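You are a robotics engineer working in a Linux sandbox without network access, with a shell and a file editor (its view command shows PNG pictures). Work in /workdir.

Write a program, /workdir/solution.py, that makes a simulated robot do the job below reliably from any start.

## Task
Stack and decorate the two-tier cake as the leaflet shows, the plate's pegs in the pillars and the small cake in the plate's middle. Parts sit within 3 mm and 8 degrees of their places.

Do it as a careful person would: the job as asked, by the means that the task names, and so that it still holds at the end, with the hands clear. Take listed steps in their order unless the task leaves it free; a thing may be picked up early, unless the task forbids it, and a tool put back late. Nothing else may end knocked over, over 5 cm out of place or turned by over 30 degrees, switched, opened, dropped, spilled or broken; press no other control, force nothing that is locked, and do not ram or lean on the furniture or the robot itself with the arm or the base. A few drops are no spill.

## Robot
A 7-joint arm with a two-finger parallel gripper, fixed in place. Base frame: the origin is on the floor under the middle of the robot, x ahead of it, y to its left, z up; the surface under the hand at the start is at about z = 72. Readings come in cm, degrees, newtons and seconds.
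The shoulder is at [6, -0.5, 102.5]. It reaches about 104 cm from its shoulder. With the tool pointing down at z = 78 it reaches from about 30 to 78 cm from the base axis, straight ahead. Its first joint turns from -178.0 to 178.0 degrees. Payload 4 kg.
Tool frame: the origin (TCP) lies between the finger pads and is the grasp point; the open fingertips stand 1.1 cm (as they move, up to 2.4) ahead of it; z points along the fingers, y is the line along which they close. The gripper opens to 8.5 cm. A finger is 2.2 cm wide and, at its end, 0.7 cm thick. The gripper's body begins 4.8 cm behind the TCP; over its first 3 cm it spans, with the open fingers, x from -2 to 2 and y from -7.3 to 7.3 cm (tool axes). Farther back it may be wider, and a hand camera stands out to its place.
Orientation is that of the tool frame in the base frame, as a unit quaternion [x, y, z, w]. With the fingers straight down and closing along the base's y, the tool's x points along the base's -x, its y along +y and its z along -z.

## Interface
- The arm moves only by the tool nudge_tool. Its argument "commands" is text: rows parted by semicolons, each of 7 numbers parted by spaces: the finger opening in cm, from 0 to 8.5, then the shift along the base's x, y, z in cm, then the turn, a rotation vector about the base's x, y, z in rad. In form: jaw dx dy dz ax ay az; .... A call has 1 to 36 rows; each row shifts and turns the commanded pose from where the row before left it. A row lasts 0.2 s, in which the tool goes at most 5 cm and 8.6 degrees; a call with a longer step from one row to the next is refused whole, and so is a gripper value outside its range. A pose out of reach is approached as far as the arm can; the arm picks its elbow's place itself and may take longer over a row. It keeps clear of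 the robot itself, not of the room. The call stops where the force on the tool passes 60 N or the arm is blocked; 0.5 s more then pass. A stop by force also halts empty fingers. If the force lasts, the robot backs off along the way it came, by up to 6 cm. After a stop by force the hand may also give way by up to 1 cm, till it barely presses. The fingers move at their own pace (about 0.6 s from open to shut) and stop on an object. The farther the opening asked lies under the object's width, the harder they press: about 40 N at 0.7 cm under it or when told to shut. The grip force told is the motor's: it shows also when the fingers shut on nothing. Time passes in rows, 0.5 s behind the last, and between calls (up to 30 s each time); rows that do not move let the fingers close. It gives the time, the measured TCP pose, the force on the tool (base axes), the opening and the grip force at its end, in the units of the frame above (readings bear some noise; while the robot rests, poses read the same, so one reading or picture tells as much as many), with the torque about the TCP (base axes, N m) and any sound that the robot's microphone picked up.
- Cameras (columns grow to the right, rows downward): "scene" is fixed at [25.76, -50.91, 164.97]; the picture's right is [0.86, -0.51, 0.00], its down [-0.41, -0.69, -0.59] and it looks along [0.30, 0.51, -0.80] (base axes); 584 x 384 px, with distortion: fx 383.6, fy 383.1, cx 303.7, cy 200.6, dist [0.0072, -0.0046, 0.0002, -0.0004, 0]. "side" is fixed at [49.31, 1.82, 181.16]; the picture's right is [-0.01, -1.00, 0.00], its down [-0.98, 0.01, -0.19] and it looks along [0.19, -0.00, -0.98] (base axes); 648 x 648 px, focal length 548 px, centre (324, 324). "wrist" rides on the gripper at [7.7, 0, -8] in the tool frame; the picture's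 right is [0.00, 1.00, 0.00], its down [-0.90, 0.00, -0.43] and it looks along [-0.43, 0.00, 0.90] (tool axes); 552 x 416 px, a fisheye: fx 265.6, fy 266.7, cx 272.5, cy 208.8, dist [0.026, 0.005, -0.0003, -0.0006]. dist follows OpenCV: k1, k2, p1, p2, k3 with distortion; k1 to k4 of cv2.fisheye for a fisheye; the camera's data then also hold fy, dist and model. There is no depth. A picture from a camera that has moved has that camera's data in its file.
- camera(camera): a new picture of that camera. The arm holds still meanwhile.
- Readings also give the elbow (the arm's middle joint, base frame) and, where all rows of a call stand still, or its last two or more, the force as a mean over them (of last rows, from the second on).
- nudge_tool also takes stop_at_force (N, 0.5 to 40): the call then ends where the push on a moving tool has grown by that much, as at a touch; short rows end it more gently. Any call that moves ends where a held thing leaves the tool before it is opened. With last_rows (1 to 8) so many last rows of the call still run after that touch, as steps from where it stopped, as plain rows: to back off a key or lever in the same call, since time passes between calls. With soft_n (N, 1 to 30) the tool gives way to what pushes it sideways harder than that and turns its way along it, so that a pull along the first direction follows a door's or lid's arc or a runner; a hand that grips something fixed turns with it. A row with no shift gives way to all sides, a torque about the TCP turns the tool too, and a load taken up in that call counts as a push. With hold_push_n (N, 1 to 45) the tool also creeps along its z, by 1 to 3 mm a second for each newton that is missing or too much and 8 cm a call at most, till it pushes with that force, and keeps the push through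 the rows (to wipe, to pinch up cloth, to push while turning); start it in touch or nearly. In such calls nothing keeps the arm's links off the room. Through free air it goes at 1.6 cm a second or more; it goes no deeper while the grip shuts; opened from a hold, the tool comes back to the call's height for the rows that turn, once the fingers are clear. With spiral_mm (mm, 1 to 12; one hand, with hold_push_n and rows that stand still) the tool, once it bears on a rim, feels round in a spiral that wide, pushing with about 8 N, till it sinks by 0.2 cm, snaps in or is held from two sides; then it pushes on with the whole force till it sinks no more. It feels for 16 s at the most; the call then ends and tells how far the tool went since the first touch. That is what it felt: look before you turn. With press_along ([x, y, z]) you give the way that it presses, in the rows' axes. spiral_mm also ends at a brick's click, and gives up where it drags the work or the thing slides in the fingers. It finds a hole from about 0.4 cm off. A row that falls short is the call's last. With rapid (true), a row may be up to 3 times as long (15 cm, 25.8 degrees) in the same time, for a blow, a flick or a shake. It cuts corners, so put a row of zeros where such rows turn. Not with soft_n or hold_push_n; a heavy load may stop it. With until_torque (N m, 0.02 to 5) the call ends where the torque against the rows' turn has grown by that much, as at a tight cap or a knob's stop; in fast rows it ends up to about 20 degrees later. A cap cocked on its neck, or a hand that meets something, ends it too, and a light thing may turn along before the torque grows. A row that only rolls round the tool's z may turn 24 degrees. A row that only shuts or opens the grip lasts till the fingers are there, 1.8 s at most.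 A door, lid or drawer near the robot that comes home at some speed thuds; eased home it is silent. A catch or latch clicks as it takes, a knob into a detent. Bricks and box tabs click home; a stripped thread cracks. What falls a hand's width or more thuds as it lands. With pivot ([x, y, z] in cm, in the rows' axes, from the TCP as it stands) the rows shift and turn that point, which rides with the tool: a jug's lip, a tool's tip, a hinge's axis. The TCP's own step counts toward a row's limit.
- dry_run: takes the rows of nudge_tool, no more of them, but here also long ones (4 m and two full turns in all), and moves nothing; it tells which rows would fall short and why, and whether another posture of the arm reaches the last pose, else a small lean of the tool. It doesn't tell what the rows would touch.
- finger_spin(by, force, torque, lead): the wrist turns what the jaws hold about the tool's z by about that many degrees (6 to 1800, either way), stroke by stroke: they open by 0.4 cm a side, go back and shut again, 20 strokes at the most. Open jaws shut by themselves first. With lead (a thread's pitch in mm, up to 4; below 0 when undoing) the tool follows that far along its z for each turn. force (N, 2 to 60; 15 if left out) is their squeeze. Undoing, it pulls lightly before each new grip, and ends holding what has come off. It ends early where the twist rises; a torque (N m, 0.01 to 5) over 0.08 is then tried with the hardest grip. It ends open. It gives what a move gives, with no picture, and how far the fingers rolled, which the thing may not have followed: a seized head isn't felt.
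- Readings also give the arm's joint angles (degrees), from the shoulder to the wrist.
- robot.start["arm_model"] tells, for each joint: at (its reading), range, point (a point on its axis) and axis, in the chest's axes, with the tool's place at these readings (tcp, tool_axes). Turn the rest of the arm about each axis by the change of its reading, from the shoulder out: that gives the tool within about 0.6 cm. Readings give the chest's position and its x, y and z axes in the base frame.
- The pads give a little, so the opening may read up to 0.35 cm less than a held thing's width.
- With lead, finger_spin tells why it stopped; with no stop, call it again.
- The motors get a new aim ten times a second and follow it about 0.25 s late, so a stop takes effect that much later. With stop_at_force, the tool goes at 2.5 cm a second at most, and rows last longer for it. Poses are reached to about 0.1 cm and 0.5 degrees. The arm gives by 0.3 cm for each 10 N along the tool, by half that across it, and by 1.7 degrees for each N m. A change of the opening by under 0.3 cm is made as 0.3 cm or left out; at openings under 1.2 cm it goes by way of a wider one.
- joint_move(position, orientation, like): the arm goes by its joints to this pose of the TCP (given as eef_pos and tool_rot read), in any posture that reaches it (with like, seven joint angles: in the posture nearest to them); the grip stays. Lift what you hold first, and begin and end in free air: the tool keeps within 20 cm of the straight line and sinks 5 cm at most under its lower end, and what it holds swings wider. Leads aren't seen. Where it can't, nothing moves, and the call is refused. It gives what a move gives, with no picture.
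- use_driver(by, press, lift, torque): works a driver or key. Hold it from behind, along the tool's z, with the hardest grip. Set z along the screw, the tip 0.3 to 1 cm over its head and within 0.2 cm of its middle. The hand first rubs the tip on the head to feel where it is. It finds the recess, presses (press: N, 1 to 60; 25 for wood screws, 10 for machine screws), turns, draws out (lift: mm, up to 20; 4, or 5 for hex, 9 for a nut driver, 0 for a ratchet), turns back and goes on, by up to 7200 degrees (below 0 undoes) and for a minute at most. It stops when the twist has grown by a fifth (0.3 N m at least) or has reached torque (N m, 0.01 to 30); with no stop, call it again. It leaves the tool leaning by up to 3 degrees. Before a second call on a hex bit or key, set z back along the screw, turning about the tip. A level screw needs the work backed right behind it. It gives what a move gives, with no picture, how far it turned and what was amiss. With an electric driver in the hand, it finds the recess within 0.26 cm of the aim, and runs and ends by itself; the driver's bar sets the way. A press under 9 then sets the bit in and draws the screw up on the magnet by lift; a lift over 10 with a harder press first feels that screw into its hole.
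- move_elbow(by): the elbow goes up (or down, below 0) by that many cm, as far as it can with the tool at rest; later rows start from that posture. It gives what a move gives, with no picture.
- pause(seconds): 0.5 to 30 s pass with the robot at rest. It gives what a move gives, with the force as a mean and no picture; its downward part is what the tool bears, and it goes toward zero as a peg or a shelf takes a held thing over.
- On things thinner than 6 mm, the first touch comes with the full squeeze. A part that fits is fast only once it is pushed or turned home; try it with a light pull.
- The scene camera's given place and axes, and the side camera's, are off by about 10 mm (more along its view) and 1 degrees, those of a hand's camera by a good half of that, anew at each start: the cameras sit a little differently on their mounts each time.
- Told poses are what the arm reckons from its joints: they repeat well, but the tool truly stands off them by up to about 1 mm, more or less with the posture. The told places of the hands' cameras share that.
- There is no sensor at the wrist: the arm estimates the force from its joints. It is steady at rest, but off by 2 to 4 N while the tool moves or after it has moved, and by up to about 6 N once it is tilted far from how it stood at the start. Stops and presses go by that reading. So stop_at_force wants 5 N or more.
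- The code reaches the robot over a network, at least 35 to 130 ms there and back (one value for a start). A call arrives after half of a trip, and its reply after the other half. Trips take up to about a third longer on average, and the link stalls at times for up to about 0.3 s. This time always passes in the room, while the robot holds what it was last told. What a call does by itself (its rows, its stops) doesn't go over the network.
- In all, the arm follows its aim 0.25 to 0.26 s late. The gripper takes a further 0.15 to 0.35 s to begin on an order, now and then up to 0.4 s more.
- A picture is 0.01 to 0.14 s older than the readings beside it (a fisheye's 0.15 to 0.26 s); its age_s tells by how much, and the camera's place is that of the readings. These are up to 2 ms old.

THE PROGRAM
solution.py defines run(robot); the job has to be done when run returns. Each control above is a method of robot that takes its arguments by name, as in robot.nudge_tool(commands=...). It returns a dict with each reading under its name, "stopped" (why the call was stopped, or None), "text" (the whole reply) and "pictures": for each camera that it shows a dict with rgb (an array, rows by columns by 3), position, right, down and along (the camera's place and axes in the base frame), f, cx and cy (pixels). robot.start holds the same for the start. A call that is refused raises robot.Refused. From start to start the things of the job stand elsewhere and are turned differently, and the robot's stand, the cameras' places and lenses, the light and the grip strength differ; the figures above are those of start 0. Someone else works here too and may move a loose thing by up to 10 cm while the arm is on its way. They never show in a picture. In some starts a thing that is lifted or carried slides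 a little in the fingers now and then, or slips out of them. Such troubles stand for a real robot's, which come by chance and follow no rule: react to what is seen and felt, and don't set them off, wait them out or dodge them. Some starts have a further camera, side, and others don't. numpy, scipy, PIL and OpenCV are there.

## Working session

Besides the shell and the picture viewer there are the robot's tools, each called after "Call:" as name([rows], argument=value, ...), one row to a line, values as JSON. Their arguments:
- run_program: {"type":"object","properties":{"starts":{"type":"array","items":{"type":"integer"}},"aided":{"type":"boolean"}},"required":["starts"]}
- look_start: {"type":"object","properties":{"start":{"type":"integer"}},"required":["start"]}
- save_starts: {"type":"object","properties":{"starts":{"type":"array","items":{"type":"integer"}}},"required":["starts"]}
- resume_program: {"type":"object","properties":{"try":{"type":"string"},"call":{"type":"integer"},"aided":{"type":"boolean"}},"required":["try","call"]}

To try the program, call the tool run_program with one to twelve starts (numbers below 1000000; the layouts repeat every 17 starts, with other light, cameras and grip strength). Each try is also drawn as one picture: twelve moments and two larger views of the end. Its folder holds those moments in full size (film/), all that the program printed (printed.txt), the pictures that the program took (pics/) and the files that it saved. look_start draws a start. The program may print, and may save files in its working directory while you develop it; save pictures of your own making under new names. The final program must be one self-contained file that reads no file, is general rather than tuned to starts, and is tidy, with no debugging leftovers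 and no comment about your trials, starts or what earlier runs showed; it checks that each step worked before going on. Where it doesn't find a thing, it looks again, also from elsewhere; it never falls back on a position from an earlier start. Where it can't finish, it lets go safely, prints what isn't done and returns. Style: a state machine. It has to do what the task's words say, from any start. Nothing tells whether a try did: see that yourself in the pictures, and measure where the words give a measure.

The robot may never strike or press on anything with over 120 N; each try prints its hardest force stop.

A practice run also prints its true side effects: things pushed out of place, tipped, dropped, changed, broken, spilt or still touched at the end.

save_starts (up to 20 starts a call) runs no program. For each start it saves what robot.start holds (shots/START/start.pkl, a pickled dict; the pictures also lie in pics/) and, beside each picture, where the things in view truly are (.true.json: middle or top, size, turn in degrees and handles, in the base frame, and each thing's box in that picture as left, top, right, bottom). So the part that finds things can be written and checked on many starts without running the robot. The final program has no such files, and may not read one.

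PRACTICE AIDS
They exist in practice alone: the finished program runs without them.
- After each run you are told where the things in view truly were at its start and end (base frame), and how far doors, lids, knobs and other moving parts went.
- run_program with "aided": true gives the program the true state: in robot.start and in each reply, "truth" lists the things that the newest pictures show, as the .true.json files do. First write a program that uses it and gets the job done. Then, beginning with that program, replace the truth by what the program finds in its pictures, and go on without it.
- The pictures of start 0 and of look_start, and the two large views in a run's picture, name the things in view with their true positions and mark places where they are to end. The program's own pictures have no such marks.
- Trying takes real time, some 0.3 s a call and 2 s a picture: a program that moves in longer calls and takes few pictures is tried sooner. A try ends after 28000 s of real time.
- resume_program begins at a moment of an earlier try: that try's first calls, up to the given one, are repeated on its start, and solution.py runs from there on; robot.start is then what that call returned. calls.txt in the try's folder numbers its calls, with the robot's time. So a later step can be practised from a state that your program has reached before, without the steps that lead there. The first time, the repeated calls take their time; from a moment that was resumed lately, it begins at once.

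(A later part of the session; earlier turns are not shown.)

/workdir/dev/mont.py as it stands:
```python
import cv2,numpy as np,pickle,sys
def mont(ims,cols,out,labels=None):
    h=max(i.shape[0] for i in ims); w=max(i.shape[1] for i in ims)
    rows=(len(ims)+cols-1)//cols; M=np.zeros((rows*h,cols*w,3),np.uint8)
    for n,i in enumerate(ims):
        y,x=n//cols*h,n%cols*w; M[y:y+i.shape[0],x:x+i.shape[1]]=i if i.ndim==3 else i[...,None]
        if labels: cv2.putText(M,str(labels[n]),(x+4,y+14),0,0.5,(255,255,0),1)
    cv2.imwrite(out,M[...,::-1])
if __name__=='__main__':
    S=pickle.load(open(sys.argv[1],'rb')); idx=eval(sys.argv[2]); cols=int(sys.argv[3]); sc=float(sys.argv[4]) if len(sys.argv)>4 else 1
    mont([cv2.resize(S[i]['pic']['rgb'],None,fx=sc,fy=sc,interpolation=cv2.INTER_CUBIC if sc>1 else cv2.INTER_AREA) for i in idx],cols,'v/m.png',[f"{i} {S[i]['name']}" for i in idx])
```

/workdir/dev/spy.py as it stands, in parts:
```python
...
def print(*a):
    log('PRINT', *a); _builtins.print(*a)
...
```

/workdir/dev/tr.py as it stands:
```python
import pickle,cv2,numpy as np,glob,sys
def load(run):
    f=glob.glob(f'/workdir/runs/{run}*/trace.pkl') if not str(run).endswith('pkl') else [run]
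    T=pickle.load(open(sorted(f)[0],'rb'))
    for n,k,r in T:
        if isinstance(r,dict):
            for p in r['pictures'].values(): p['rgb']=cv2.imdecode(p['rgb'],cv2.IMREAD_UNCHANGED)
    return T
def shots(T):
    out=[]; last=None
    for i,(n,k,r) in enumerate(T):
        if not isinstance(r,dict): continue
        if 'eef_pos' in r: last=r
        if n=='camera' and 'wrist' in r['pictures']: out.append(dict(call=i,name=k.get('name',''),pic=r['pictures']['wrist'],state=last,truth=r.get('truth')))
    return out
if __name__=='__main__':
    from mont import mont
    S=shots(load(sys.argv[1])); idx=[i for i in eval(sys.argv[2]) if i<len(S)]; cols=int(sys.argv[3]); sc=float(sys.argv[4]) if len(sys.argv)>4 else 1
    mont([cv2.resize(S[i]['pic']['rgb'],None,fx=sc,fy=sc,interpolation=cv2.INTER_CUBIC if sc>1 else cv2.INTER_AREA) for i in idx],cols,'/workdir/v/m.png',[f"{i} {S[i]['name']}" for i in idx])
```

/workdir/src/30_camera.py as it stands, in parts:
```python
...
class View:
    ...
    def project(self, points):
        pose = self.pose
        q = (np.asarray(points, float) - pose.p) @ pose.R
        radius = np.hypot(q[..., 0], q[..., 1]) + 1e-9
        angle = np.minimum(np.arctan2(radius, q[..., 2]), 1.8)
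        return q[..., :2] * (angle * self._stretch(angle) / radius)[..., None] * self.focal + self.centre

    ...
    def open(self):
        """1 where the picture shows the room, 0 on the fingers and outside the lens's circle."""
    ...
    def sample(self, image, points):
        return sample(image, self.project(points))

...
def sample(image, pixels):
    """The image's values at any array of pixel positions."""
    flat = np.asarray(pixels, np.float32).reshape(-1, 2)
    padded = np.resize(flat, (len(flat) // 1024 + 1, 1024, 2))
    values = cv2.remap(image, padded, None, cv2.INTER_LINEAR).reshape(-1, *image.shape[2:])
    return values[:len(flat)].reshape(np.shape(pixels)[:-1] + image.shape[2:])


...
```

Call:
run_program(starts=[17,18,19,20,21,22,23,24,25], aided=true)

```text
start 17: the program ran to its end; ended at 196 s after 133 calls; force stops 0; side effects: none; picture: runs/024_start17/film.png
truly, at the start (base frame, cm): large iced cake middle [72.5, -3.7, 76.8], turned -4.0 degrees; cake pillar middle [70.9, 10.8, 74.1], turned 157.0 degrees; cake pillar middle [68.9, 21.9, 74.1], turned -133.0 degrees; cake pillar middle [57.8, -6.9, 74.1], turned -88.0 degrees; cake pillar middle [52.1, -4.7, 74.1], turned 131.0 degrees; sugar rose middle [59.0, -26.9, 75.3], turned 50.0 degrees; separator plate middle [50.0, 21.4, 73.7], turned -135.0 degrees; small iced cake middle [58.4, -39.6, 75.6], turned -118.0 degrees; sugar wreath middle [73.0, -36.6, 73.6], turned 149.0 degrees; heart topper middle [52.2, -19.8, 73.7], turned 122.0 degrees
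truly, at the end (base frame, cm): large iced cake middle [72.5, -3.7, 76.8], turned -4.0 degrees; cake pillar middle [70.9, 10.8, 74.1], turned 157.0 degrees; cake pillar middle [68.9, 21.9, 74.1], turned -133.0 degrees; cake pillar middle [57.8, -6.9, 74.1], turned -88.0 degrees; cake pillar middle [52.1, -4.7, 74.1], turned 131.0 degrees; sugar rose middle [59.0, -26.9, 75.3], turned 50.0 degrees; separator plate middle [50.0, 21.4, 73.7], turned -135.0 degrees; small iced cake middle [58.4, -39.6, 75.6], turned -118.0 degrees; sugar wreath middle [73.0, -36.6, 73.6], turned 149.0 degrees; heart topper middle [52.2, -19.8, 73.7], turned 122.0 degrees; green prep board middle [64.4, -3.0, 73.6], turned -90.0 degrees; two-tier cake leaflet middle [95.7, 3.1, 100.5], turned -93.0 degrees
truly, parts that move: pasta roller crank turns from 0 (shut) to 360 (open) degrees: -0 at the start, -0 to -0 on the way, -0 at the end

start 18: the program ran to its end; ended at 213 s after 141 calls; force stops 0; side effects: none; picture: runs/024_start18/film.png
truly, at the start (base frame, cm): large iced cake middle [51.5, -5.3, 76.8], turned -92.0 degrees; cake pillar middle [59.1, 10.1, 74.1], turned 160.0 degrees; cake pillar middle [60.4, 19.4, 74.1], turned -151.0 degrees; cake pillar middle [56.8, 26.9, 74.1], turned 176.0 degrees; cake pillar middle [54.4, -21.0, 74.1], turned -43.0 degrees; sugar rose middle [45.2, -21.1, 75.3], turned 22.0 degrees; separator plate middle [43.4, 15.4, 73.7], turned -165.0 degrees; small iced cake middle [39.9, -37.9, 75.6], turned 95.0 degrees; sugar wreath middle [58.4, -35.8, 73.6], turned -177.0 degrees; heart topper middle [59.9, -23.0, 73.7], turned 75.0 degrees; green prep board middle [53.0, -5.3, 73.6], turned -92.0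 degrees; two-tier cake leaflet middle [88.7, 8.2, 100.6], turned -92.0 degrees
truly, at the end (base frame, cm): large iced cake middle [51.5, -5.3, 76.8], turned -92.0 degrees; cake pillar middle [59.1, 10.1, 74.1], turned 160.0 degrees; cake pillar middle [60.4, 19.4, 74.1], turned -151.0 degrees; cake pillar middle [56.8, 26.9, 74.1], turned 176.0 degrees; cake pillar middle [54.4, -21.0, 74.1], turned -43.0 degrees; sugar rose middle [45.2, -21.1, 75.3], turned 22.0 degrees; separator plate middle [43.4, 15.4, 73.7], turned -165.0 degrees; small iced cake middle [39.9, -37.9, 75.6], turned 95.0 degrees; sugar wreath middle [58.4, -35.8, 73.6], turned -177.0 degrees; heart topper middle [59.9, -23.0, 73.7], turned 75.0 degrees; green prep board middle [53.0, -5.3, 73.6], turned -92.0 degrees; two-tier cake leaflet middle [88.7, 8.2, 100.6], turned -92.0 degrees
truly, parts that move: pasta roller crank turns from 0 (shut) to 360 (open) degrees: -0 at the start, -0 to -0 on the way, -0 at the end

start 19: the program ran to its end; ended at 221 s after 133 calls; force stops 0; side effects: none; picture: runs/024_start19/film.png
truly, at the start (base frame, cm): large iced cake middle [45.3, 1.2, 76.8], turned -89.0 degrees; cake pillar middle [52.5, 29.5, 74.1], turned -90.0 degrees; cake pillar middle [51.0, 18.2, 74.1], turned -61.0 degrees; cake pillar middle [55.2, 14.4, 74.1], turned -158.0 degrees; cake pillar middle [48.8, 14.3, 74.1], turned 121.0 degrees; sugar rose middle [31.4, 8.6, 75.3], turned 9.0 degrees; separator plate middle [35.2, 26.9, 73.7], turned 101.0 degrees; small iced cake middle [45.7, -26.5, 75.6], turned -171.0 degrees; sugar wreath middle [57.7, -26.4, 73.6], turned 110.0 degrees; heart topper middle [51.4, -12.9, 73.7], turned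 56.0 degrees
truly, at the end (base frame, cm): large iced cake middle [45.3, 1.2, 76.8], turned -89.0 degrees; cake pillar middle [52.5, 29.5, 74.1], turned -90.0 degrees; cake pillar middle [51.0, 18.2, 74.1], turned -61.0 degrees; cake pillar middle [55.2, 14.4, 74.1], turned -158.0 degrees; cake pillar middle [48.8, 14.3, 74.1], turned 121.0 degrees; sugar rose middle [31.4, 8.6, 75.3], turned 9.0 degrees; separator plate middle [35.2, 26.9, 73.7], turned 101.0 degrees; small iced cake middle [45.7, -26.5, 75.6], turned -171.0 degrees; sugar wreath middle [57.7, -26.4, 73.6], turned 110.0 degrees; heart topper middle [51.4, -12.9, 73.7], turned 56.0 degrees; green prep board middle [46.8, 1.2, 73.6], turned -89.0 degrees; two-tier cake leaflet middle [84.5, 10.3, 100.7], turned -96.0 degrees
truly, parts that move: pasta roller crank turns from 0 (shut) to 360 (open) degrees: -0 at the start, -0 to -0 on the way, -0 at the end; cooking apple basket slides from 0 (shut) to 250 (open) mm: 0 at the start, 0 to 0 on the way, 0 at the end

start 20: the program ran to its end; ended at 220 s after 133 calls; force stops 0; side effects: none; picture: runs/024_start20/film.png
truly, at the start (base frame, cm): large iced cake middle [52.5, -7.5, 76.8], turned -90.0 degrees; cake pillar middle [54.0, 8.6, 74.1], turned 124.0 degrees; cake pillar middle [48.1, 26.2, 74.1], turned -73.0 degrees; cake pillar middle [59.2, 17.5, 74.1], turned 61.0 degrees; cake pillar middle [54.7, 23.9, 74.1], turned -147.0 degrees; sugar rose middle [59.6, -42.9, 75.3], turned -32.0 degrees; separator plate middle [41.3, 14.0, 73.7], turned -81.0 degrees; small iced cake middle [43.9, -30.3, 75.6], turned -41.0 degrees; sugar wreath middle [63.6, -30.2, 73.6], turned -69.0 degrees; heart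 topper middle [55.4, -24.4, 73.7], turned -14.0 degrees; green prep board middle [54.0, -7.5, 73.6], turned -90.0 degrees; two-tier cake leaflet middle [89.3, 2.0, 100.6], turned -91.0 degrees
truly, at the end (base frame, cm): large iced cake middle [52.5, -7.5, 76.8], turned -90.0 degrees; cake pillar middle [54.0, 8.6, 74.1], turned 124.0 degrees; cake pillar middle [48.1, 26.2, 74.1], turned -73.0 degrees; cake pillar middle [59.2, 17.5, 74.1], turned 61.0 degrees; cake pillar middle [54.7, 23.9, 74.1], turned -147.0 degrees; sugar rose middle [59.6, -42.9, 75.3], turned -32.0 degrees; separator plate middle [41.3, 14.0, 73.7], turned -81.0 degrees; small iced cake middle [43.9, -30.3, 75.6], turned -41.0 degrees; sugar wreath middle [63.6, -30.2, 73.6], turned -69.0 degrees; heart topper middle [55.4, -24.4, 73.7], turned -14.0 degrees; green prep board middle [54.0, -7.5, 73.6], turned -90.0 degrees
truly, parts that move: pasta roller crank turns from 0 (shut) to 360 (open) degrees: -0 at the start, -0 to -0 on the way, -0 at the end

start 21: the program ran to its end; ended at 221 s after 137 calls; force stops 0; side effects: none; picture: runs/024_start21/film.png
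truly, at the start (base frame, cm): large iced cake middle [64.9, 2.2, 76.8], turned 95.0 degrees; cake pillar middle [64.6, 15.9, 74.1], turned 74.0 degrees; cake pillar middle [67.9, 21.6, 74.1], turned -25.0 degrees; cake pillar middle [71.6, 21.5, 77.2], turned -89.0 degrees; cake pillar middle [47.2, 0.9, 74.1], turned 178.0 degrees; sugar rose middle [52.0, -12.4, 75.3], turned -89.0 degrees; separator plate middle [54.7, 31.0, 73.7], turned 114.0 degrees; small iced cake middle [52.6, -24.1, 75.6], turned 60.0 degrees; sugar wreath middle [70.8, -32.1, 73.6], turned 119.0 degrees; heart topper middle [68.9, -13.0, 73.7], turned 39.0 degrees
truly, at the end (base frame, cm): large iced cake middle [64.9, 2.2, 76.8], turned 95.0 degrees; cake pillar middle [64.6, 15.9, 74.1], turned 74.0 degrees; cake pillar middle [67.9, 21.6, 74.1], turned -25.0 degrees; cake pillar middle [71.6, 21.5, 77.2], turned -89.0 degrees; cake pillar middle [47.2, 0.9, 74.1], turned 178.0 degrees; sugar rose middle [52.0, -12.4, 75.3], turned -89.0 degrees; separator plate middle [54.7, 31.0, 73.7], turned 114.0 degrees; small iced cake middle [52.6, -24.1, 75.6], turned 60.0 degrees; sugar wreath middle [70.8, -32.1, 73.6], turned 119.0 degrees; heart topper middle [68.9, -13.0, 73.7], turned 39.0 degrees; green prep board middle [62.4, 1.8, 73.6], turned -89.0 degrees
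truly, parts that move: pasta roller crank turns from 0 (shut) to 360 (open) degrees: -0 at the start, -0 to -0 on the way, -0 at the end

start 22: the program ran to its end; ended at 238 s after 137 calls; force stops 0; side effects: none; picture: runs/024_start22/film.png
truly, at the start (base frame, cm): large iced cake middle [59.2, -6.0, 76.8], turned 175.0 degrees; cake pillar middle [76.7, -9.0, 74.1], turned -99.0 degrees; cake pillar middle [74.1, 25.0, 74.1], turned 15.0 degrees; cake pillar middle [78.1, -2.4, 74.1], turned -122.0 degrees; cake pillar middle [62.9, -17.4, 74.1], turned 128.0 degrees; sugar rose middle [68.9, -37.2, 75.3], turned 10.0 degrees; separator plate middle [57.4, 16.3, 73.7], turned -136.0 degrees; small iced cake middle [55.4, -32.7, 75.6], turned -154.0 degrees; sugar wreath middle [76.3, -36.3, 73.6], turned -56.0 degrees; heart topper middle [75.1, -23.0, 73.7], turned -115.0 degrees; green prep board middle [67.7, -6.6, 73.6], turned -93.0 degrees
truly, at the end (base frame, cm): large iced cake middle [59.2, -6.0, 76.8], turned 175.0 degrees; cake pillar middle [76.7, -9.0, 74.1], turned -99.0 degrees; cake pillar middle [74.1, 25.0, 74.1], turned 15.0 degrees; cake pillar middle [78.1, -2.4, 74.1], turned -122.0 degrees; cake pillar middle [62.9, -17.4, 74.1], turned 128.0 degrees; sugar rose middle [68.9, -37.2, 75.3], turned 10.0 degrees; separator plate middle [57.4, 16.3, 73.7], turned -136.0 degrees; small iced cake middle [55.4, -32.7, 75.6], turned -154.0 degrees; sugar wreath middle [76.3, -36.3, 73.6], turned -56.0 degrees; heart topper middle [75.1, -23.0, 73.7], turned -115.0 degrees; dough scraper middle [100.4, 7.2, 87.1], turned -83.0 degrees; two-tier cake leaflet middle [101.8, 11.1, 100.5], turned -93.0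 degrees; green prep board middle [67.7, -6.6, 73.6], turned -93.0 degrees
truly, parts that move: pasta roller crank turns from 0 (shut) to 360 (open) degrees: -0 at the start, -0 to -0 on the way, -0 at the end

start 23: the program ran to its end; ended at 225 s after 141 calls; force stops 0; side effects: none; picture: runs/024_start23/film.png
truly, at the start (base frame, cm): large iced cake middle [46.6, -14.3, 76.8], turned -90.0 degrees; cake pillar middle [54.8, 18.7, 74.1], turned 115.0 degrees; cake pillar middle [59.0, 14.6, 74.1], turned -73.0 degrees; cake pillar middle [54.7, 3.5, 74.1], turned -25.0 degrees; cake pillar middle [55.4, -0.9, 74.1], turned -57.0 degrees; sugar rose middle [47.7, -29.3, 75.5], turned -90.0 degrees; separator plate middle [42.9, 10.3, 73.7], turned -170.0 degrees; small iced cake middle [41.3, -43.4, 75.6], turned -104.0 degrees; sugar wreath middle [55.5, -32.1, 73.6], turned 90.0 degrees; heart topper middle [41.2, -32.8, 73.7], turned 141.0 degrees
truly, at the end (base frame, cm): large iced cake middle [46.6, -14.3, 76.8], turned -90.0 degrees; cake pillar middle [55.0, 18.3, 74.1], turned 115.0 degrees; cake pillar middle [59.1, 14.2, 74.1], turned -72.0 degrees; cake pillar middle [54.3, 3.6, 74.1], turned -26.0 degrees; cake pillar middle [55.1, -0.6, 74.1], turned -57.0 degrees; sugar rose middle [47.7, -29.3, 75.5], turned -90.0 degrees; separator plate middle [38.7, 13.1, 73.7], turned -170.0 degrees; small iced cake middle [41.3, -43.4, 75.6], turned -104.0 degrees; sugar wreath middle [55.5, -32.1, 73.6], turned 90.0 degrees; heart topper middle [41.2, -32.8, 73.7], turned 141.0 degrees; green prep board middle [48.1, -14.3, 73.6], turned -90.0 degrees; two-tier cake leaflet middle [83.2, -5.0, 100.6], turned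 -97.0 degrees
truly, parts that move: pasta roller crank turns from 0 (shut) to 360 (open) degrees: -0 at the start, -0 to -0 on the way, -0 at the end; cooking apple basket slides from 0 (shut) to 250 (open) mm: 0 at the start, 0 to 0 on the way, 0 at the end

start 24: the program ran to its end; ended at 195 s after 125 calls; force stops 0; side effects: none; picture: runs/024_start24/film.png
truly, at the start (base frame, cm): large iced cake middle [59.8, 1.4, 76.8], turned -91.0 degrees; cake pillar middle [67.8, 22.7, 74.1], turned 5.0 degrees; cake pillar middle [63.5, 26.3, 74.1], turned -2.0 degrees; cake pillar middle [62.7, 33.8, 74.1], turned -55.0 degrees; cake pillar middle [69.3, 30.8, 74.1], turned 55.0 degrees; sugar rose middle [55.7, -34.4, 75.3], turned 80.0 degrees; separator plate middle [49.4, 26.7, 73.7], turned -75.0 degrees; small iced cake middle [52.9, -16.7, 75.6], turned 3.0 degrees; sugar wreath middle [70.0, -29.4, 73.6], turned 87.0 degrees; heart topper middle [66.6, -14.4, 73.7], turned 37.0 degrees; green prep board middle [61.3, 1.3, 73.6], turned -91.0 degrees; two-tier cake leaflet middle [98.8, 8.7, 100.6], turned -80.0 degrees
truly, at the end (base frame, cm): large iced cake middle [59.8, 1.4, 76.8], turned -91.0 degrees; cake pillar middle [67.8, 22.7, 74.1], turned 5.0 degrees; cake pillar middle [63.5, 26.3, 74.1], turned -2.0 degrees; cake pillar middle [62.7, 33.8, 74.1], turned -55.0 degrees; cake pillar middle [69.3, 30.8, 74.1], turned 55.0 degrees; sugar rose middle [57.8, -31.6, 74.3], turned 98.0 degrees; separator plate middle [49.4, 26.7, 73.7], turned -75.0 degrees; small iced cake middle [52.9, -16.7, 75.6], turned 3.0 degrees; sugar wreath middle [70.0, -29.4, 73.6], turned 87.0 degrees; heart topper middle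 [66.6, -14.4, 73.7], turned 37.0 degrees; green prep board middle [61.3, 1.3, 73.6], turned -91.0 degrees; flower die middle [58.5, 25.0, 44.6], turned -90.0 degrees
truly, parts that move: pasta roller crank turns from 0 (shut) to 360 (open) degrees: -0 at the start, -0 to -0 on the way, -0 at the end

start 25: the program ran to its end; ended at 218 s after 134 calls; force stops 0; side effects: none; picture: runs/024_start25/film.png
truly, at the start (base frame, cm): large iced cake middle [51.8, -3.8, 76.8], turned 87.0 degrees; cake pillar middle [56.2, 29.0, 74.1], turned 142.0 degrees; cake pillar middle [57.9, 22.6, 74.1], turned -16.0 degrees; cake pillar middle [51.2, 15.8, 74.1], turned 122.0 degrees; cake pillar middle [56.4, 9.7, 74.1], turned -59.0 degrees; sugar rose middle [50.8, -35.1, 75.3], turned 97.0 degrees; separator plate middle [41.9, 21.7, 73.7], turned -55.0 degrees; small iced cake middle [56.3, -24.9, 75.6], turned 157.0 degrees; sugar wreath middle [58.1, -37.2, 73.6], turned -27.0 degrees; heart topper middle [41.7, -38.9, 73.3], turned 171.0 degrees; green prep board middle [49.1, -3.5, 73.6], turned -92.0 degrees; pasta roller crank middle [80.3, -29.5, 92.8], turned to -0.0 degrees (shut 0.0, open 360.0); two-tier cake leaflet middle [82.4, 10.2, 100.6], turned -85.0 degrees
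truly, at the end (base frame, cm): large iced cake middle [51.8, -3.8, 76.8], turned 87.0 degrees; cake pillar middle [56.2, 29.0, 74.1], turned 142.0 degrees; cake pillar middle [57.9, 22.6, 74.1], turned -16.0 degrees; cake pillar middle [51.2, 15.8, 74.1], turned 122.0 degrees; cake pillar middle [56.4, 9.7, 74.1], turned -59.0 degrees; sugar rose middle [50.8, -35.1, 75.3], turned 97.0 degrees; separator plate middle [41.9, 21.7, 73.7], turned -55.0 degrees; small iced cake middle [53.3, -24.4, 75.6], turned 158.0 degrees; sugar wreath middle [58.1, -37.2, 73.6], turned -27.0 degrees; heart topper middle [41.7, -38.9, 73.3], turned 171.0 degrees; two-tier cake leaflet middle [82.4, 10.2, 100.6], turned -85.0 degrees; green prep board middle [49.1, -3.5, 73.6], turned -92.0 degrees
truly, parts that move: pasta roller crank turns from 0 (shut) to 360 (open) degrees: -0 at the start, -0 to -0 on the way, -0 at the end; pasta roller front roll turns from 0 (shut) to 360 (open) degrees: 0 at the start, 0 to 0 on the way, 0 at the end
```

Call:
run_program(starts=[26,10,28,29,30,31,32,33], aided=true)

```text
start 26: the program ran to its end; ended at 201 s after 125 calls; force stops 0; side effects: none; picture: runs/025_start26/film.png
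truly, at the start (base frame, cm): large iced cake middle [57.5, -2.5, 76.8], turned -90.0 degrees; cake pillar middle [68.5, 29.0, 77.2], turned -90.0 degrees; cake pillar middle [62.6, 31.7, 74.0], turned -156.0 degrees; cake pillar middle [64.3, 18.2, 74.1], turned 150.0 degrees; cake pillar middle [69.5, 15.4, 74.1], turned -59.0 degrees; sugar rose middle [69.0, -27.9, 75.3], turned -109.0 degrees; separator plate middle [50.7, 21.1, 73.7], turned 166.0 degrees; small iced cake middle [43.1, -29.1, 75.6], turned -174.0 degrees; sugar wreath middle [68.2, -35.6, 73.6], turned -180.0 degrees; heart topper middle [63.8, -22.7, 73.7], turned 171.0 degrees; sugared doughnut middle [57.8, -61.9, 88.8]; green prep board middle [59.0, -2.5, 73.6], turned -90.0 degrees; sugared doughnut middle [67.0, -62.1, 88.8]; pasta roller crank middle [90.3, -29.5, 92.8], turned to -0.0 degrees (shut 0.0, open 360.0)
truly, at the end (base frame, cm): large iced cake middle [57.5, -2.5, 76.8], turned -90.0 degrees; cake pillar middle [68.5, 29.0, 77.2], turned -90.0 degrees; cake pillar middle [62.6, 31.7, 74.0], turned -156.0 degrees; cake pillar middle [64.3, 18.2, 74.1], turned 150.0 degrees; cake pillar middle [69.5, 15.4, 74.1], turned -59.0 degrees; sugar rose middle [69.0, -27.9, 75.3], turned -109.0 degrees; separator plate middle [53.0, 23.0, 73.7], turned 166.0 degrees; small iced cake middle [43.1, -29.1, 75.6], turned -174.0 degrees; sugar wreath middle [68.2, -35.6, 73.6], turned -180.0 degrees; heart topper middle [63.8, -22.7, 73.7], turned 171.0 degrees; green prep board middle [59.0, -2.5, 73.6], turned -90.0 degrees; two-tier cake leaflet middle [93.3, 4.9, 100.6], turned -85.0 degrees
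truly, parts that move: pasta roller crank turns from 0 (shut) to 360 (open) degrees: -0 at the start, -0 to -0 on the way, -0 at the end

start 10: the program ran to its end; ended at 208 s after 134 calls; force stops 0; side effects: none; picture: runs/025_start10/film.png
truly, at the start (base frame, cm): large iced cake middle [61.5, -0.2, 76.8], turned 172.0 degrees; cake pillar middle [62.2, 31.4, 77.2], turned -89.0 degrees; cake pillar middle [54.9, 18.7, 74.1], turned 32.0 degrees; cake pillar middle [66.5, 19.1, 74.1], turned -22.0 degrees; cake pillar middle [58.8, 26.2, 74.1], turned -111.0 degrees; sugar rose middle [48.1, -16.5, 75.3], turned -34.0 degrees; separator plate middle [42.8, 24.5, 73.7], turned -48.0 degrees; small iced cake middle [45.6, -30.3, 75.6], turned -98.0 degrees; sugar wreath middle [40.1, -18.9, 73.6], turned 88.0 degrees; heart topper middle [61.9, -24.9, 73.7], turned -23.0 degrees; green prep board middle [53.5, -0.4, 73.6], turned -89.0 degrees
truly, at the end (base frame, cm): large iced cake middle [61.5, -0.2, 76.8], turned 172.0 degrees; cake pillar middle [62.2, 31.4, 77.2], turned -89.0 degrees; cake pillar middle [54.9, 18.7, 74.1], turned 32.0 degrees; cake pillar middle [66.5, 19.1, 74.1], turned -22.0 degrees; cake pillar middle [58.8, 26.2, 74.1], turned -111.0 degrees; sugar rose middle [48.1, -16.5, 75.3], turned -34.0 degrees; separator plate middle [42.8, 24.5, 73.7], turned -48.0 degrees; small iced cake middle [45.6, -30.3, 75.6], turned -98.0 degrees; sugar wreath middle [40.1, -18.9, 73.6], turned 88.0 degrees; heart topper middle [61.9, -24.9, 73.7], turned -23.0 degrees; green prep board middle [53.5, -0.4, 73.6], turned -89.0 degrees; two-tier cake leaflet middle [88.6, 8.2, 100.7], turned -80.0 degrees
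truly, parts that move: pasta roller crank turns from 0 (shut) to 360 (open) degrees: -0 at the start, -0 to -0 on the way, -0 at the end

start 28: the program ran to its end; ended at 207 s after 129 calls; force stops 0; side effects: none; picture: runs/025_start28/film.png
truly, at the start (base frame, cm): large iced cake middle [58.5, -8.5, 76.8], turned 87.0 degrees; cake pillar middle [72.1, -8.6, 74.1], turned 8.0 degrees; cake pillar middle [75.0, 17.7, 74.1], turned 1.0 degrees; cake pillar middle [74.3, 7.8, 74.1], turned -66.0 degrees; cake pillar middle [71.9, 12.7, 74.1], turned 28.0 degrees; sugar rose middle [75.0, -1.3, 75.3], turned 144.0 degrees; separator plate middle [54.0, 16.0, 73.7], turned -101.0 degrees; small iced cake middle [53.7, -29.5, 75.6], turned -125.0 degrees; sugar wreath middle [73.6, -42.6, 73.6], turned 6.0 degrees; heart topper middle [73.9, -22.5, 73.7], turned 41.0 degrees; green prep board middle [67.6, -8.3, 73.6], turned -88.0 degrees
truly, at the end (base frame, cm): large iced cake middle [58.5, -8.5, 76.8], turned 87.0 degrees; cake pillar middle [72.1, -8.6, 74.1], turned 8.0 degrees; cake pillar middle [75.0, 17.7, 74.1], turned 1.0 degrees; cake pillar middle [74.3, 7.8, 74.1], turned -66.0 degrees; cake pillar middle [71.9, 12.7, 74.1], turned 28.0 degrees; sugar rose middle [75.0, -1.3, 75.3], turned 144.0 degrees; separator plate middle [54.0, 16.0, 73.7], turned -101.0 degrees; small iced cake middle [53.7, -29.5, 75.6], turned -125.0 degrees; sugar wreath middle [73.6, -42.6, 73.6], turned 6.0 degrees; heart topper middle [73.9, -22.5, 73.7], turned 41.0 degrees; green prep board middle [67.6, -8.3, 73.6], turned -88.0 degrees; two-tier cake leaflet middle [100.7, 0.2, 100.5], turned -88.0 degrees
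truly, parts that move: pasta roller crank turns from 0 (shut) to 360 (open) degrees: -0 at the start, -0 to -0 on the way, -0 at the end; cooking apple basket slides from 0 (shut) to 250 (open) mm: 0 at the start, 0 to 0 on the way, 0 at the end; pasta roller front roll turns from 0 (shut) to 360 (open) degrees: 0 at the start, 0 to 0 on the way, 0 at the end

start 29: the program ran to its end; ended at 209 s after 139 calls; force stops 0; side effects: none; picture: runs/025_start29/film.png
truly, at the start (base frame, cm): large iced cake middle [61.5, -6.4, 76.8], turned -93.0 degrees; cake pillar middle [66.9, 9.5, 74.1], turned 156.0 degrees; cake pillar middle [71.5, 17.5, 74.1], turned -37.0 degrees; cake pillar middle [73.6, 12.4, 77.2], turned -93.0 degrees; cake pillar middle [71.0, 7.4, 74.1], turned 8.0 degrees; sugar rose middle [49.1, -28.6, 75.3], turned -24.0 degrees; separator plate middle [53.1, 15.0, 73.7], turned -117.0 degrees; small iced cake middle [59.9, -38.1, 75.6], turned -99.0 degrees; sugar wreath middle [70.5, -31.9, 73.6], turned -93.0 degrees; heart topper middle [65.0, -23.2, 73.7], turned 121.0 degrees
truly, at the end (base frame, cm): large iced cake middle [61.5, -6.4, 76.8], turned -93.0 degrees; cake pillar middle [66.9, 9.5, 74.1], turned 156.0 degrees; cake pillar middle [71.5, 17.5, 74.1], turned -37.0 degrees; cake pillar middle [73.6, 12.4, 77.2], turned -93.0 degrees; cake pillar middle [71.0, 7.4, 74.1], turned 8.0 degrees; sugar rose middle [49.1, -28.6, 75.3], turned -24.0 degrees; separator plate middle [53.1, 15.0, 73.7], turned -117.0 degrees; small iced cake middle [59.9, -38.1, 75.6], turned -99.0 degrees; sugar wreath middle [70.5, -31.9, 73.6], turned -93.0 degrees; heart topper middle [65.0, -23.2, 73.7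], turned 121.0 degrees; green prep board middle [63.0, -6.5, 73.6], turned -93.0 degrees; two-tier cake leaflet middle [99.5, 3.7, 100.7], turned -95.0 degrees
truly, parts that move: pasta roller crank turns from 0 (shut) to 360 (open) degrees: -0 at the start, -0 to -0 on the way, -0 at the end

start 30: the program ran to its end; ended at 207 s after 127 calls; force stops 0; side effects: none; picture: runs/025_start30/film.png
truly, at the start (base frame, cm): large iced cake middle [54.2, -9.8, 76.8], turned 150.0 degrees; cake pillar middle [36.7, 6.7, 74.1], turned 92.0 degrees; cake pillar middle [59.4, 15.4, 77.2], turned -89.0 degrees; cake pillar middle [54.7, 15.8, 74.1], turned 3.0 degrees; cake pillar middle [36.3, 2.5, 74.1], turned -72.0 degrees; sugar rose middle [43.4, -29.2, 75.3], turned -36.0 degrees; separator plate middle [39.0, 19.9, 73.7], turned -20.0 degrees; small iced cake middle [35.0, -42.1, 75.6], turned -135.0 degrees; sugar wreath middle [59.8, -34.3, 73.6], turned -173.0 degrees; heart topper middle [52.9, -39.1, 73.7], turned -18.0 degrees; green prep board middle [48.7, -10.3, 73.6], turned -89.0 degrees; pasta roller crank middle [80.3, -34.5, 92.8], turned to -0.0 degrees (shut 0.0, open 360.0); two-tier cake leaflet middle [82.5, -1.7, 100.6], turned -89.0 degrees; sugared doughnut middle [47.8, -66.9, 88.8]; sugared doughnut middle [57.0, -67.1, 88.8]
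truly, at the end (base frame, cm): large iced cake middle [54.2, -9.8, 76.8], turned 150.0 degrees; cake pillar middle [36.7, 6.7, 74.1], turned 92.0 degrees; cake pillar middle [59.4, 15.4, 77.2], turned -89.0 degrees; cake pillar middle [54.7, 15.8, 74.1], turned 3.0 degrees; cake pillar middle [36.3, 2.5, 74.1], turned -72.0 degrees; sugar rose middle [43.4, -29.2, 75.3], turned -36.0 degrees; separator plate middle [39.0, 19.9, 73.7], turned -20.0 degrees; small iced cake middle [35.0, -42.1, 75.6], turned -135.0 degrees; sugar wreath middle [59.8, -34.3, 73.6], turned -173.0 degrees; heart topper middle [52.9, -39.1, 73.7], turned -18.0 degrees; green prep board middle [48.7, -10.3, 73.6], turned -89.0 degrees
truly, parts that move: pasta roller crank turns from 0 (shut) to 360 (open) degrees: -0 at the start, -0 to -0 on the way, -0 at the end

start 31: the program ran to its end; ended at 228 s after 141 calls; force stops 0; side effects: none; picture: runs/025_start31/film.png
truly, at the start (base frame, cm): large iced cake middle [51.9, -7.7, 76.8], turned -90.0 degrees; cake pillar middle [62.5, 7.8, 74.1], turned 138.0 degrees; cake pillar middle [64.3, 17.9, 77.2], turned -90.0 degrees; cake pillar middle [59.3, 26.7, 74.0], turned -177.0 degrees; cake pillar middle [59.8, 19.0, 74.1], turned -28.0 degrees; sugar rose middle [52.0, -33.4, 75.3], turned 98.0 degrees; separator plate middle [42.9, 18.3, 73.7], turned 124.0 degrees; small iced cake middle [40.4, -37.2, 75.6], turned -153.0 degrees; sugar wreath middle [59.2, -31.4, 73.6], turned -45.0 degrees; heart topper middle [64.0, -22.1, 76.9], turned -90.0 degrees; green prep board middle [53.4, -7.7, 73.6], turned -90.0 degrees
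truly, at the end (base frame, cm): large iced cake middle [51.9, -7.7, 76.8], turned -90.0 degrees; cake pillar middle [62.5, 7.8, 74.1], turned 138.0 degrees; cake pillar middle [64.3, 17.9, 77.2], turned -90.0 degrees; cake pillar middle [59.3, 26.7, 74.0], turned -177.0 degrees; cake pillar middle [59.8, 19.0, 74.1], turned -28.0 degrees; sugar rose middle [52.0, -33.4, 75.3], turned 98.0 degrees; separator plate middle [42.9, 18.3, 73.7], turned 124.0 degrees; small iced cake middle [40.4, -37.2, 75.6], turned -153.0 degrees; sugar wreath middle [59.2, -31.4, 73.6], turned -45.0 degrees; heart topper middle [64.0, -22.1, 76.9], turned -90.0 degrees; green prep board middle [53.4, -7.7, 73.6], turned -90.0 degrees; two-tier cake leaflet middle [88.6, -1.9, 100.6], turned -90.0 degrees
truly, parts that move: pasta roller crank turns from 0 (shut) to 360 (open) degrees: -0 at the start, -0 to -0 on the way, -0 at the end; pasta roller front roll turns from 0 (shut) to 360 (open) degrees: 0 at the start, 0 to 0 on the way, 0 at the end; pasta roller back roll turns from 0 (shut) to 360 (open) degrees: -0 at the start, -0 to -0 on the way, -0 at the end

start 32: the program ran to its end; ended at 217 s after 129 calls; force stops 0; side effects: none; picture: runs/025_start32/film.png
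truly, at the start (base frame, cm): large iced cake middle [57.5, 2.5, 76.8], turned -90.0 degrees; cake pillar middle [68.0, 28.1, 74.1], turned 20.0 degrees; cake pillar middle [68.4, 36.5, 74.1], turned -85.0 degrees; cake pillar middle [62.4, 22.6, 74.1], turned -66.0 degrees; cake pillar middle [61.8, 31.9, 74.1], turned -77.0 degrees; sugar rose middle [56.5, -34.2, 74.3], turned -107.0 degrees; separator plate middle [44.4, 29.5, 73.7], turned -132.0 degrees; small iced cake middle [48.2, -24.8, 75.6], turned -7.0 degrees; sugar wreath middle [63.8, -22.4, 73.6], turned -126.0 degrees; heart topper middle [69.1, -30.5, 73.7], turned -88.0 degrees
truly, at the end (base frame, cm): large iced cake middle [57.5, 2.5, 76.8], turned -90.0 degrees; cake pillar middle [68.0, 28.1, 74.1], turned 20.0 degrees; cake pillar middle [68.4, 36.5, 74.1], turned -85.0 degrees; cake pillar middle [62.4, 22.6, 74.1], turned -66.0 degrees; cake pillar middle [61.8, 31.9, 74.1], turned -77.0 degrees; sugar rose middle [56.5, -34.2, 74.3], turned -107.0 degrees; separator plate middle [44.4, 29.5, 73.7], turned -132.0 degrees; small iced cake middle [48.2, -24.8, 75.6], turned -7.0 degrees; sugar wreath middle [63.8, -22.4, 73.6], turned -126.0 degrees; heart topper middle [69.1, -30.5, 73.7], turned -88.0 degrees; two-tier cake leaflet middle [93.0, 15.0, 100.6], turned -94.0 degrees; green prep board middle [59.0, 2.5, 73.6], turned -90.0 degrees
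truly, parts that move: pasta roller crank turns from 0 (shut) to 360 (open) degrees: -0 at the start, -0 to -0 on the way, -0 at the end; cooking apple basket slides from 0 (shut) to 250 (open) mm: 0 at the start, 0 to 0 on the way, 0 at the end

start 33: the program ran to its end; ended at 213 s after 137 calls; force stops 0; side effects: none; picture: runs/025_start33/film.png
truly, at the start (base frame, cm): large iced cake middle [50.8, -10.6, 76.8], turned -91.0 degrees; cake pillar middle [51.4, 14.4, 74.1], turned 147.0 degrees; cake pillar middle [53.6, 22.8, 74.0], turned 175.0 degrees; cake pillar middle [59.2, 11.0, 74.1], turned 125.0 degrees; cake pillar middle [57.8, 22.2, 74.1], turned -8.0 degrees; sugar rose middle [58.3, -25.3, 75.3], turned 58.0 degrees; separator plate middle [39.8, 9.4, 73.7], turned 83.0 degrees; small iced cake middle [46.4, -39.4, 75.6], turned -55.0 degrees; sugar wreath middle [62.6, -43.8, 73.6], turned -52.0 degrees; heart topper middle [50.2, -29.7, 73.7], turned -92.0 degrees; green prep board middle [52.3, -10.6, 73.6], turned -91.0 degrees
truly, at the end (base frame, cm): large iced cake middle [50.8, -10.6, 76.8], turned -91.0 degrees; cake pillar middle [51.4, 14.4, 74.1], turned 147.0 degrees; cake pillar middle [53.6, 22.8, 74.0], turned 175.0 degrees; cake pillar middle [59.2, 11.0, 74.1], turned 125.0 degrees; cake pillar middle [57.8, 22.2, 74.1], turned -8.0 degrees; sugar rose middle [58.3, -25.3, 75.3], turned 58.0 degrees; separator plate middle [39.8, 9.4, 73.7], turned 83.0 degrees; small iced cake middle [46.4, -39.4, 75.6], turned -55.0 degrees; sugar wreath middle [62.6, -43.8, 73.6], turned -52.0 degrees; heart topper middle [50.2, -29.7, 73.7], turned -92.0 degrees; green prep board middle [52.3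, -10.6, 73.6], turned -91.0 degrees; two-tier cake leaflet middle [87.7, 0.2, 100.6], turned -83.0 degrees
truly, parts that move: pasta roller crank turns from 0 (shut) to 360 (open) degrees: -0 at the start, -0 to -0 on the way, -0 at the end
```

```bash
cd /workdir && grep -h -E 'board|no view|setback|REFUSED' runs/02[45]_*/log.txt | cut -c1-150 | sort | uniq -c | sort -rn | head -40; cat > dev/ds.py <<'E'
import sys,glob,pickle,os; sys.path.insert(0,'/workdir/dev')
import numpy as np, cv2
import tr
from mont import mont
np.set_printoptions(precision=2, suppress=True, linewidth=200)
RUNS=sorted(glob.glob('/workdir/runs/02[45]_start*'),key=lambda r:int(r.split('start')[1])%17)
def lib(extra=()):
    ns={}
    for f in sorted(glob.glob('/workdir/src/*.py')): exec(compile(open(f).read(),f,'exec'),ns)
    return ns
def data(i):
    f=f'/workdir/dev/cache{i}.pkl'
    if not os.path.exists(f): pickle.dump(tr.shots(tr.load(RUNS[i]+'/trace.pkl')),open(f,'wb'))
    return pickle.load(open(f,'rb'))
def views(L,S,cam=None):
    cam=cam or L['Camera'](None); out=[]
    for s in S:
        st=s['state']; v=L['View'](s['pic'],L['Pose'](st['eef_pos'],L['Rotation'].from_quat(st['tool_rot']).as_matrix()),st['finger_gap'],cam)
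        v.name=s['name']; v.truth=s['truth']; v.raw=s['pic']['rgb']; out.append(v)
    return cam,out
def truth(V,name):
    return [x for x in (V.truth or []) if x['name']==name]
E
python3 - <<'E'
import sys; sys.path.insert(0,'dev')
from ds import *
ims=[]
for i in range(17):
    S=data(i); ims.append(cv2.resize(S[0]['pic']['rgb'][:300],None,fx=.8,fy=.8,interpolation=cv2.INTER_AREA))
mont(ims,4,'v/m.png',list(range(17)))
E
```

```text
      1 no view calib
      1 board [68.22 -8.92 73.  ] 3.0000000000000004 0.3991504
      1 board [67.49 -5.55 73.  ] -3.0000000000000004 0.36316842
      1 board [65.5 -1.5 73. ] 0.0 0.42553723
      1 board [63.32  0.22 73.  ] 2.0 0.37586206
      1 board [62.45 -5.88 73.  ] -4.0 0.3523738
      1 board [60.6   0.94 73.  ] -1.0 0.32968515
      1 board [60.5 -2.  73. ] 0.0 0.38325837
      1 board [59.5  3.  73. ] 0.0 0.397951
      1 board [54.03 -6.55 73.  ] 1.0 0.3851974
      1 board [53.5 -4.5 73. ] 0.0 0.36844575
      1 board [53.46 -7.44 73.  ] -1.0 0.35244375
      1 board [52.86 -1.14 73.  ] 2.0 0.31088454
      1 board [49.02 -3.86 73.  ] -1.0 0.33711144
      1 board [46.5  1.  73. ] 0.0 0.28544727
      1 board [ 52.9  -10.93  73.  ] -1.0 0.36432782
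      1 board [ 49.6  -10.63  73.  ] 1.0 0.36911544
      1 board [ 47.5 -14.   73. ] 0.0 0.31003496
```

View /workdir/v/m.png

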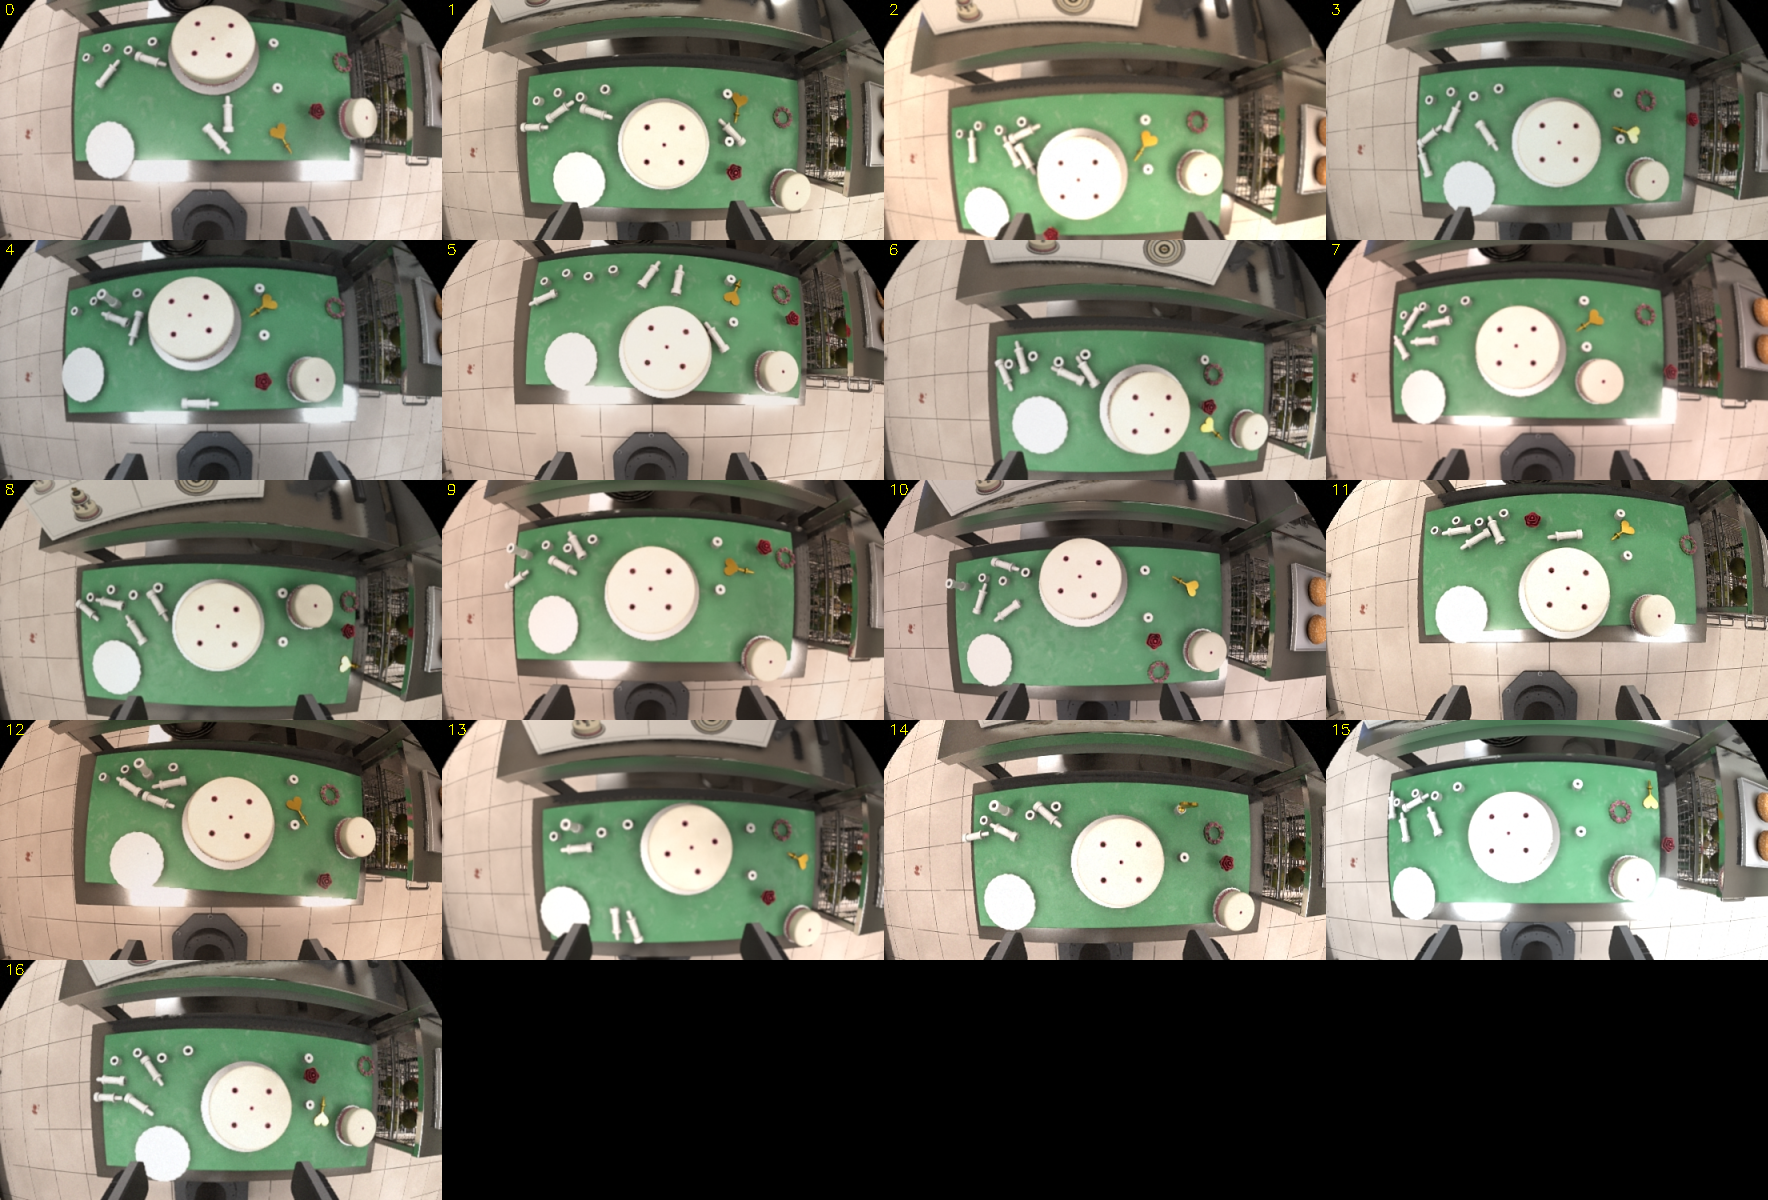

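```bash
cd /workdir && python3 - <<'E'
import sys; sys.path.insert(0,'dev')
from ds import *
L=lib()
rows=[]
for i in range(17):
    cam,V=views(L,data(i))
    o=[]
    for v in V[1:]:
        im=v.rgb; g=(im[...,1]>1.15*im[...,0])&(im[...,1]>1.05*im[...,2])&(im[...,1]>60)
        v.g=np.median(im[g],0)
    G=np.array([v.g for v in V[1:]])
    def col(name,dz,r,q):
        v=[v for v in V if v.name==name]
        if not v: return np.zeros(3)
        v=v[0]; t=truth(v,name if name!='calib' else 'large iced cake')
        if not t: return np.zeros(3)
        c=np.array(t[0]['centre'])+[0,0,dz]
        p=v.sample(v.rgb,c+L['circle'](r))
        return np.median(p,0)/v.g*[90,160,110]
    print(i,np.median(G,0).round(),G[:,1].min().round(),G[:,1].max().round(),'plate',col('separator plate',.7,3,0).round(),'cake',col('calib',3.9,2.5,0).round(),'rose',col('sugar rose',1,.8,0).round(),'wr',col('sugar wreath',.4,2.2,0).round())
ims=[]
for i in range(17):
    cam,V=views(L,data(i))
    for name in ('heart topper','sugar rose','sugar wreath'):
        v=[v for v in V if v.name==name]
        for w in v[:2 if name=='heart topper' else 1]:
            t=truth(w,name)
            if not t: continue
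            u=w.project(t[0]['centre']); ims.append(cv2.getRectSubPix(w.raw,(140,140),tuple(map(float,u))))
mont(ims,12,'v/m.png')
E
```

```text
0 [ 93. 141. 103.] 124.0 171.0 plate [206. 238. 226.] cake [212. 238. 202.] rose [89. 23. 33.] wr [ 91. 103.  82.]
1 [ 88. 137.  92.] 117.0 150.0 plate [218. 245. 230.] cake [239. 273. 248.] rose [65. 13. 18.] wr [105. 113.  90.]
2 [117. 171. 111.] 141.0 189.0 plate [168. 216. 217.] cake [180. 227. 236.] rose [80. 29. 33.] wr [126. 101.  96.]
3 [ 82. 135.  92.] 119.0 150.0 plate [237. 281. 268.] cake [239. 264. 243.] rose [68.  9. 18.] wr [102.  98.  82.]
4 [ 73. 121.  90.] 100.0 136.0 plate [259. 287. 267.] cake [267. 285. 253.] rose [75. 17. 24.] wr [102.  89.  79.]
5 [ 91. 138.  95.] 126.0 162.0 plate [243. 273. 267.] cake [222. 259. 239.] rose [85. 21. 30.] wr [104.  89.  81.]
6 [ 92. 141.  99.] 125.0 161.0 plate [213. 253. 241.] cake [228. 254. 224.] rose [87. 30. 38.] wr [109.  81.  81.]
7 [ 97. 142.  99.] 128.0 156.0 plate [229. 281. 264.] cake [229. 269. 246.] rose [65. 13. 20.] wr [107.  93.  86.]
8 [ 83. 130.  90.] 109.0 158.0 plate [244. 273. 264.] cake [239. 266. 236.] rose [73. 12. 22.] wr [119.  91.  92.]
9 [ 95. 137.  94.] 113.0 152.0 plate [240. 279. 273.] cake [220. 257. 229.] rose [85. 28. 34.] wr [78. 92. 77.]
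10 [ 99. 145. 106.] 130.0 153.0 plate [229. 269. 249.] cake [227. 264. 224.] rose [53.  9. 13.] wr [91. 96. 81.]
11 [ 92. 144.  97.] 118.0 161.0 plate [226. 263. 265.] cake [220. 256. 235.] rose [43.  8. 11.] wr [101.  78.  75.]
12 [ 85. 123.  79.] 98.0 139.0 plate [227. 274. 267.] cake [245. 286. 262.] rose [62. 10. 15.] wr [103.  81.  78.]
13 [ 93. 144.  99.] 123.0 169.0 plate [258. 290. 284.] cake [226. 254. 216.] rose [83. 20. 28.] wr [91. 89. 73.]
14 [102. 152. 106.] 134.0 169.0 plate [191. 219. 201.] cake [219. 255. 228.] rose [62. 10. 18.] wr [103.  79.  75.]
15 [103. 162. 120.] 144.0 182.0 plate [231. 259. 242.] cake [222. 244. 227.] rose [69. 15. 23.] wr [109. 108.  88.]
16 [ 89. 140.  98.] 120.0 160.0 plate [232. 270. 261.] cake [228. 256. 230.] rose [64. 13. 20.] wr [100.  75.  78.]
```

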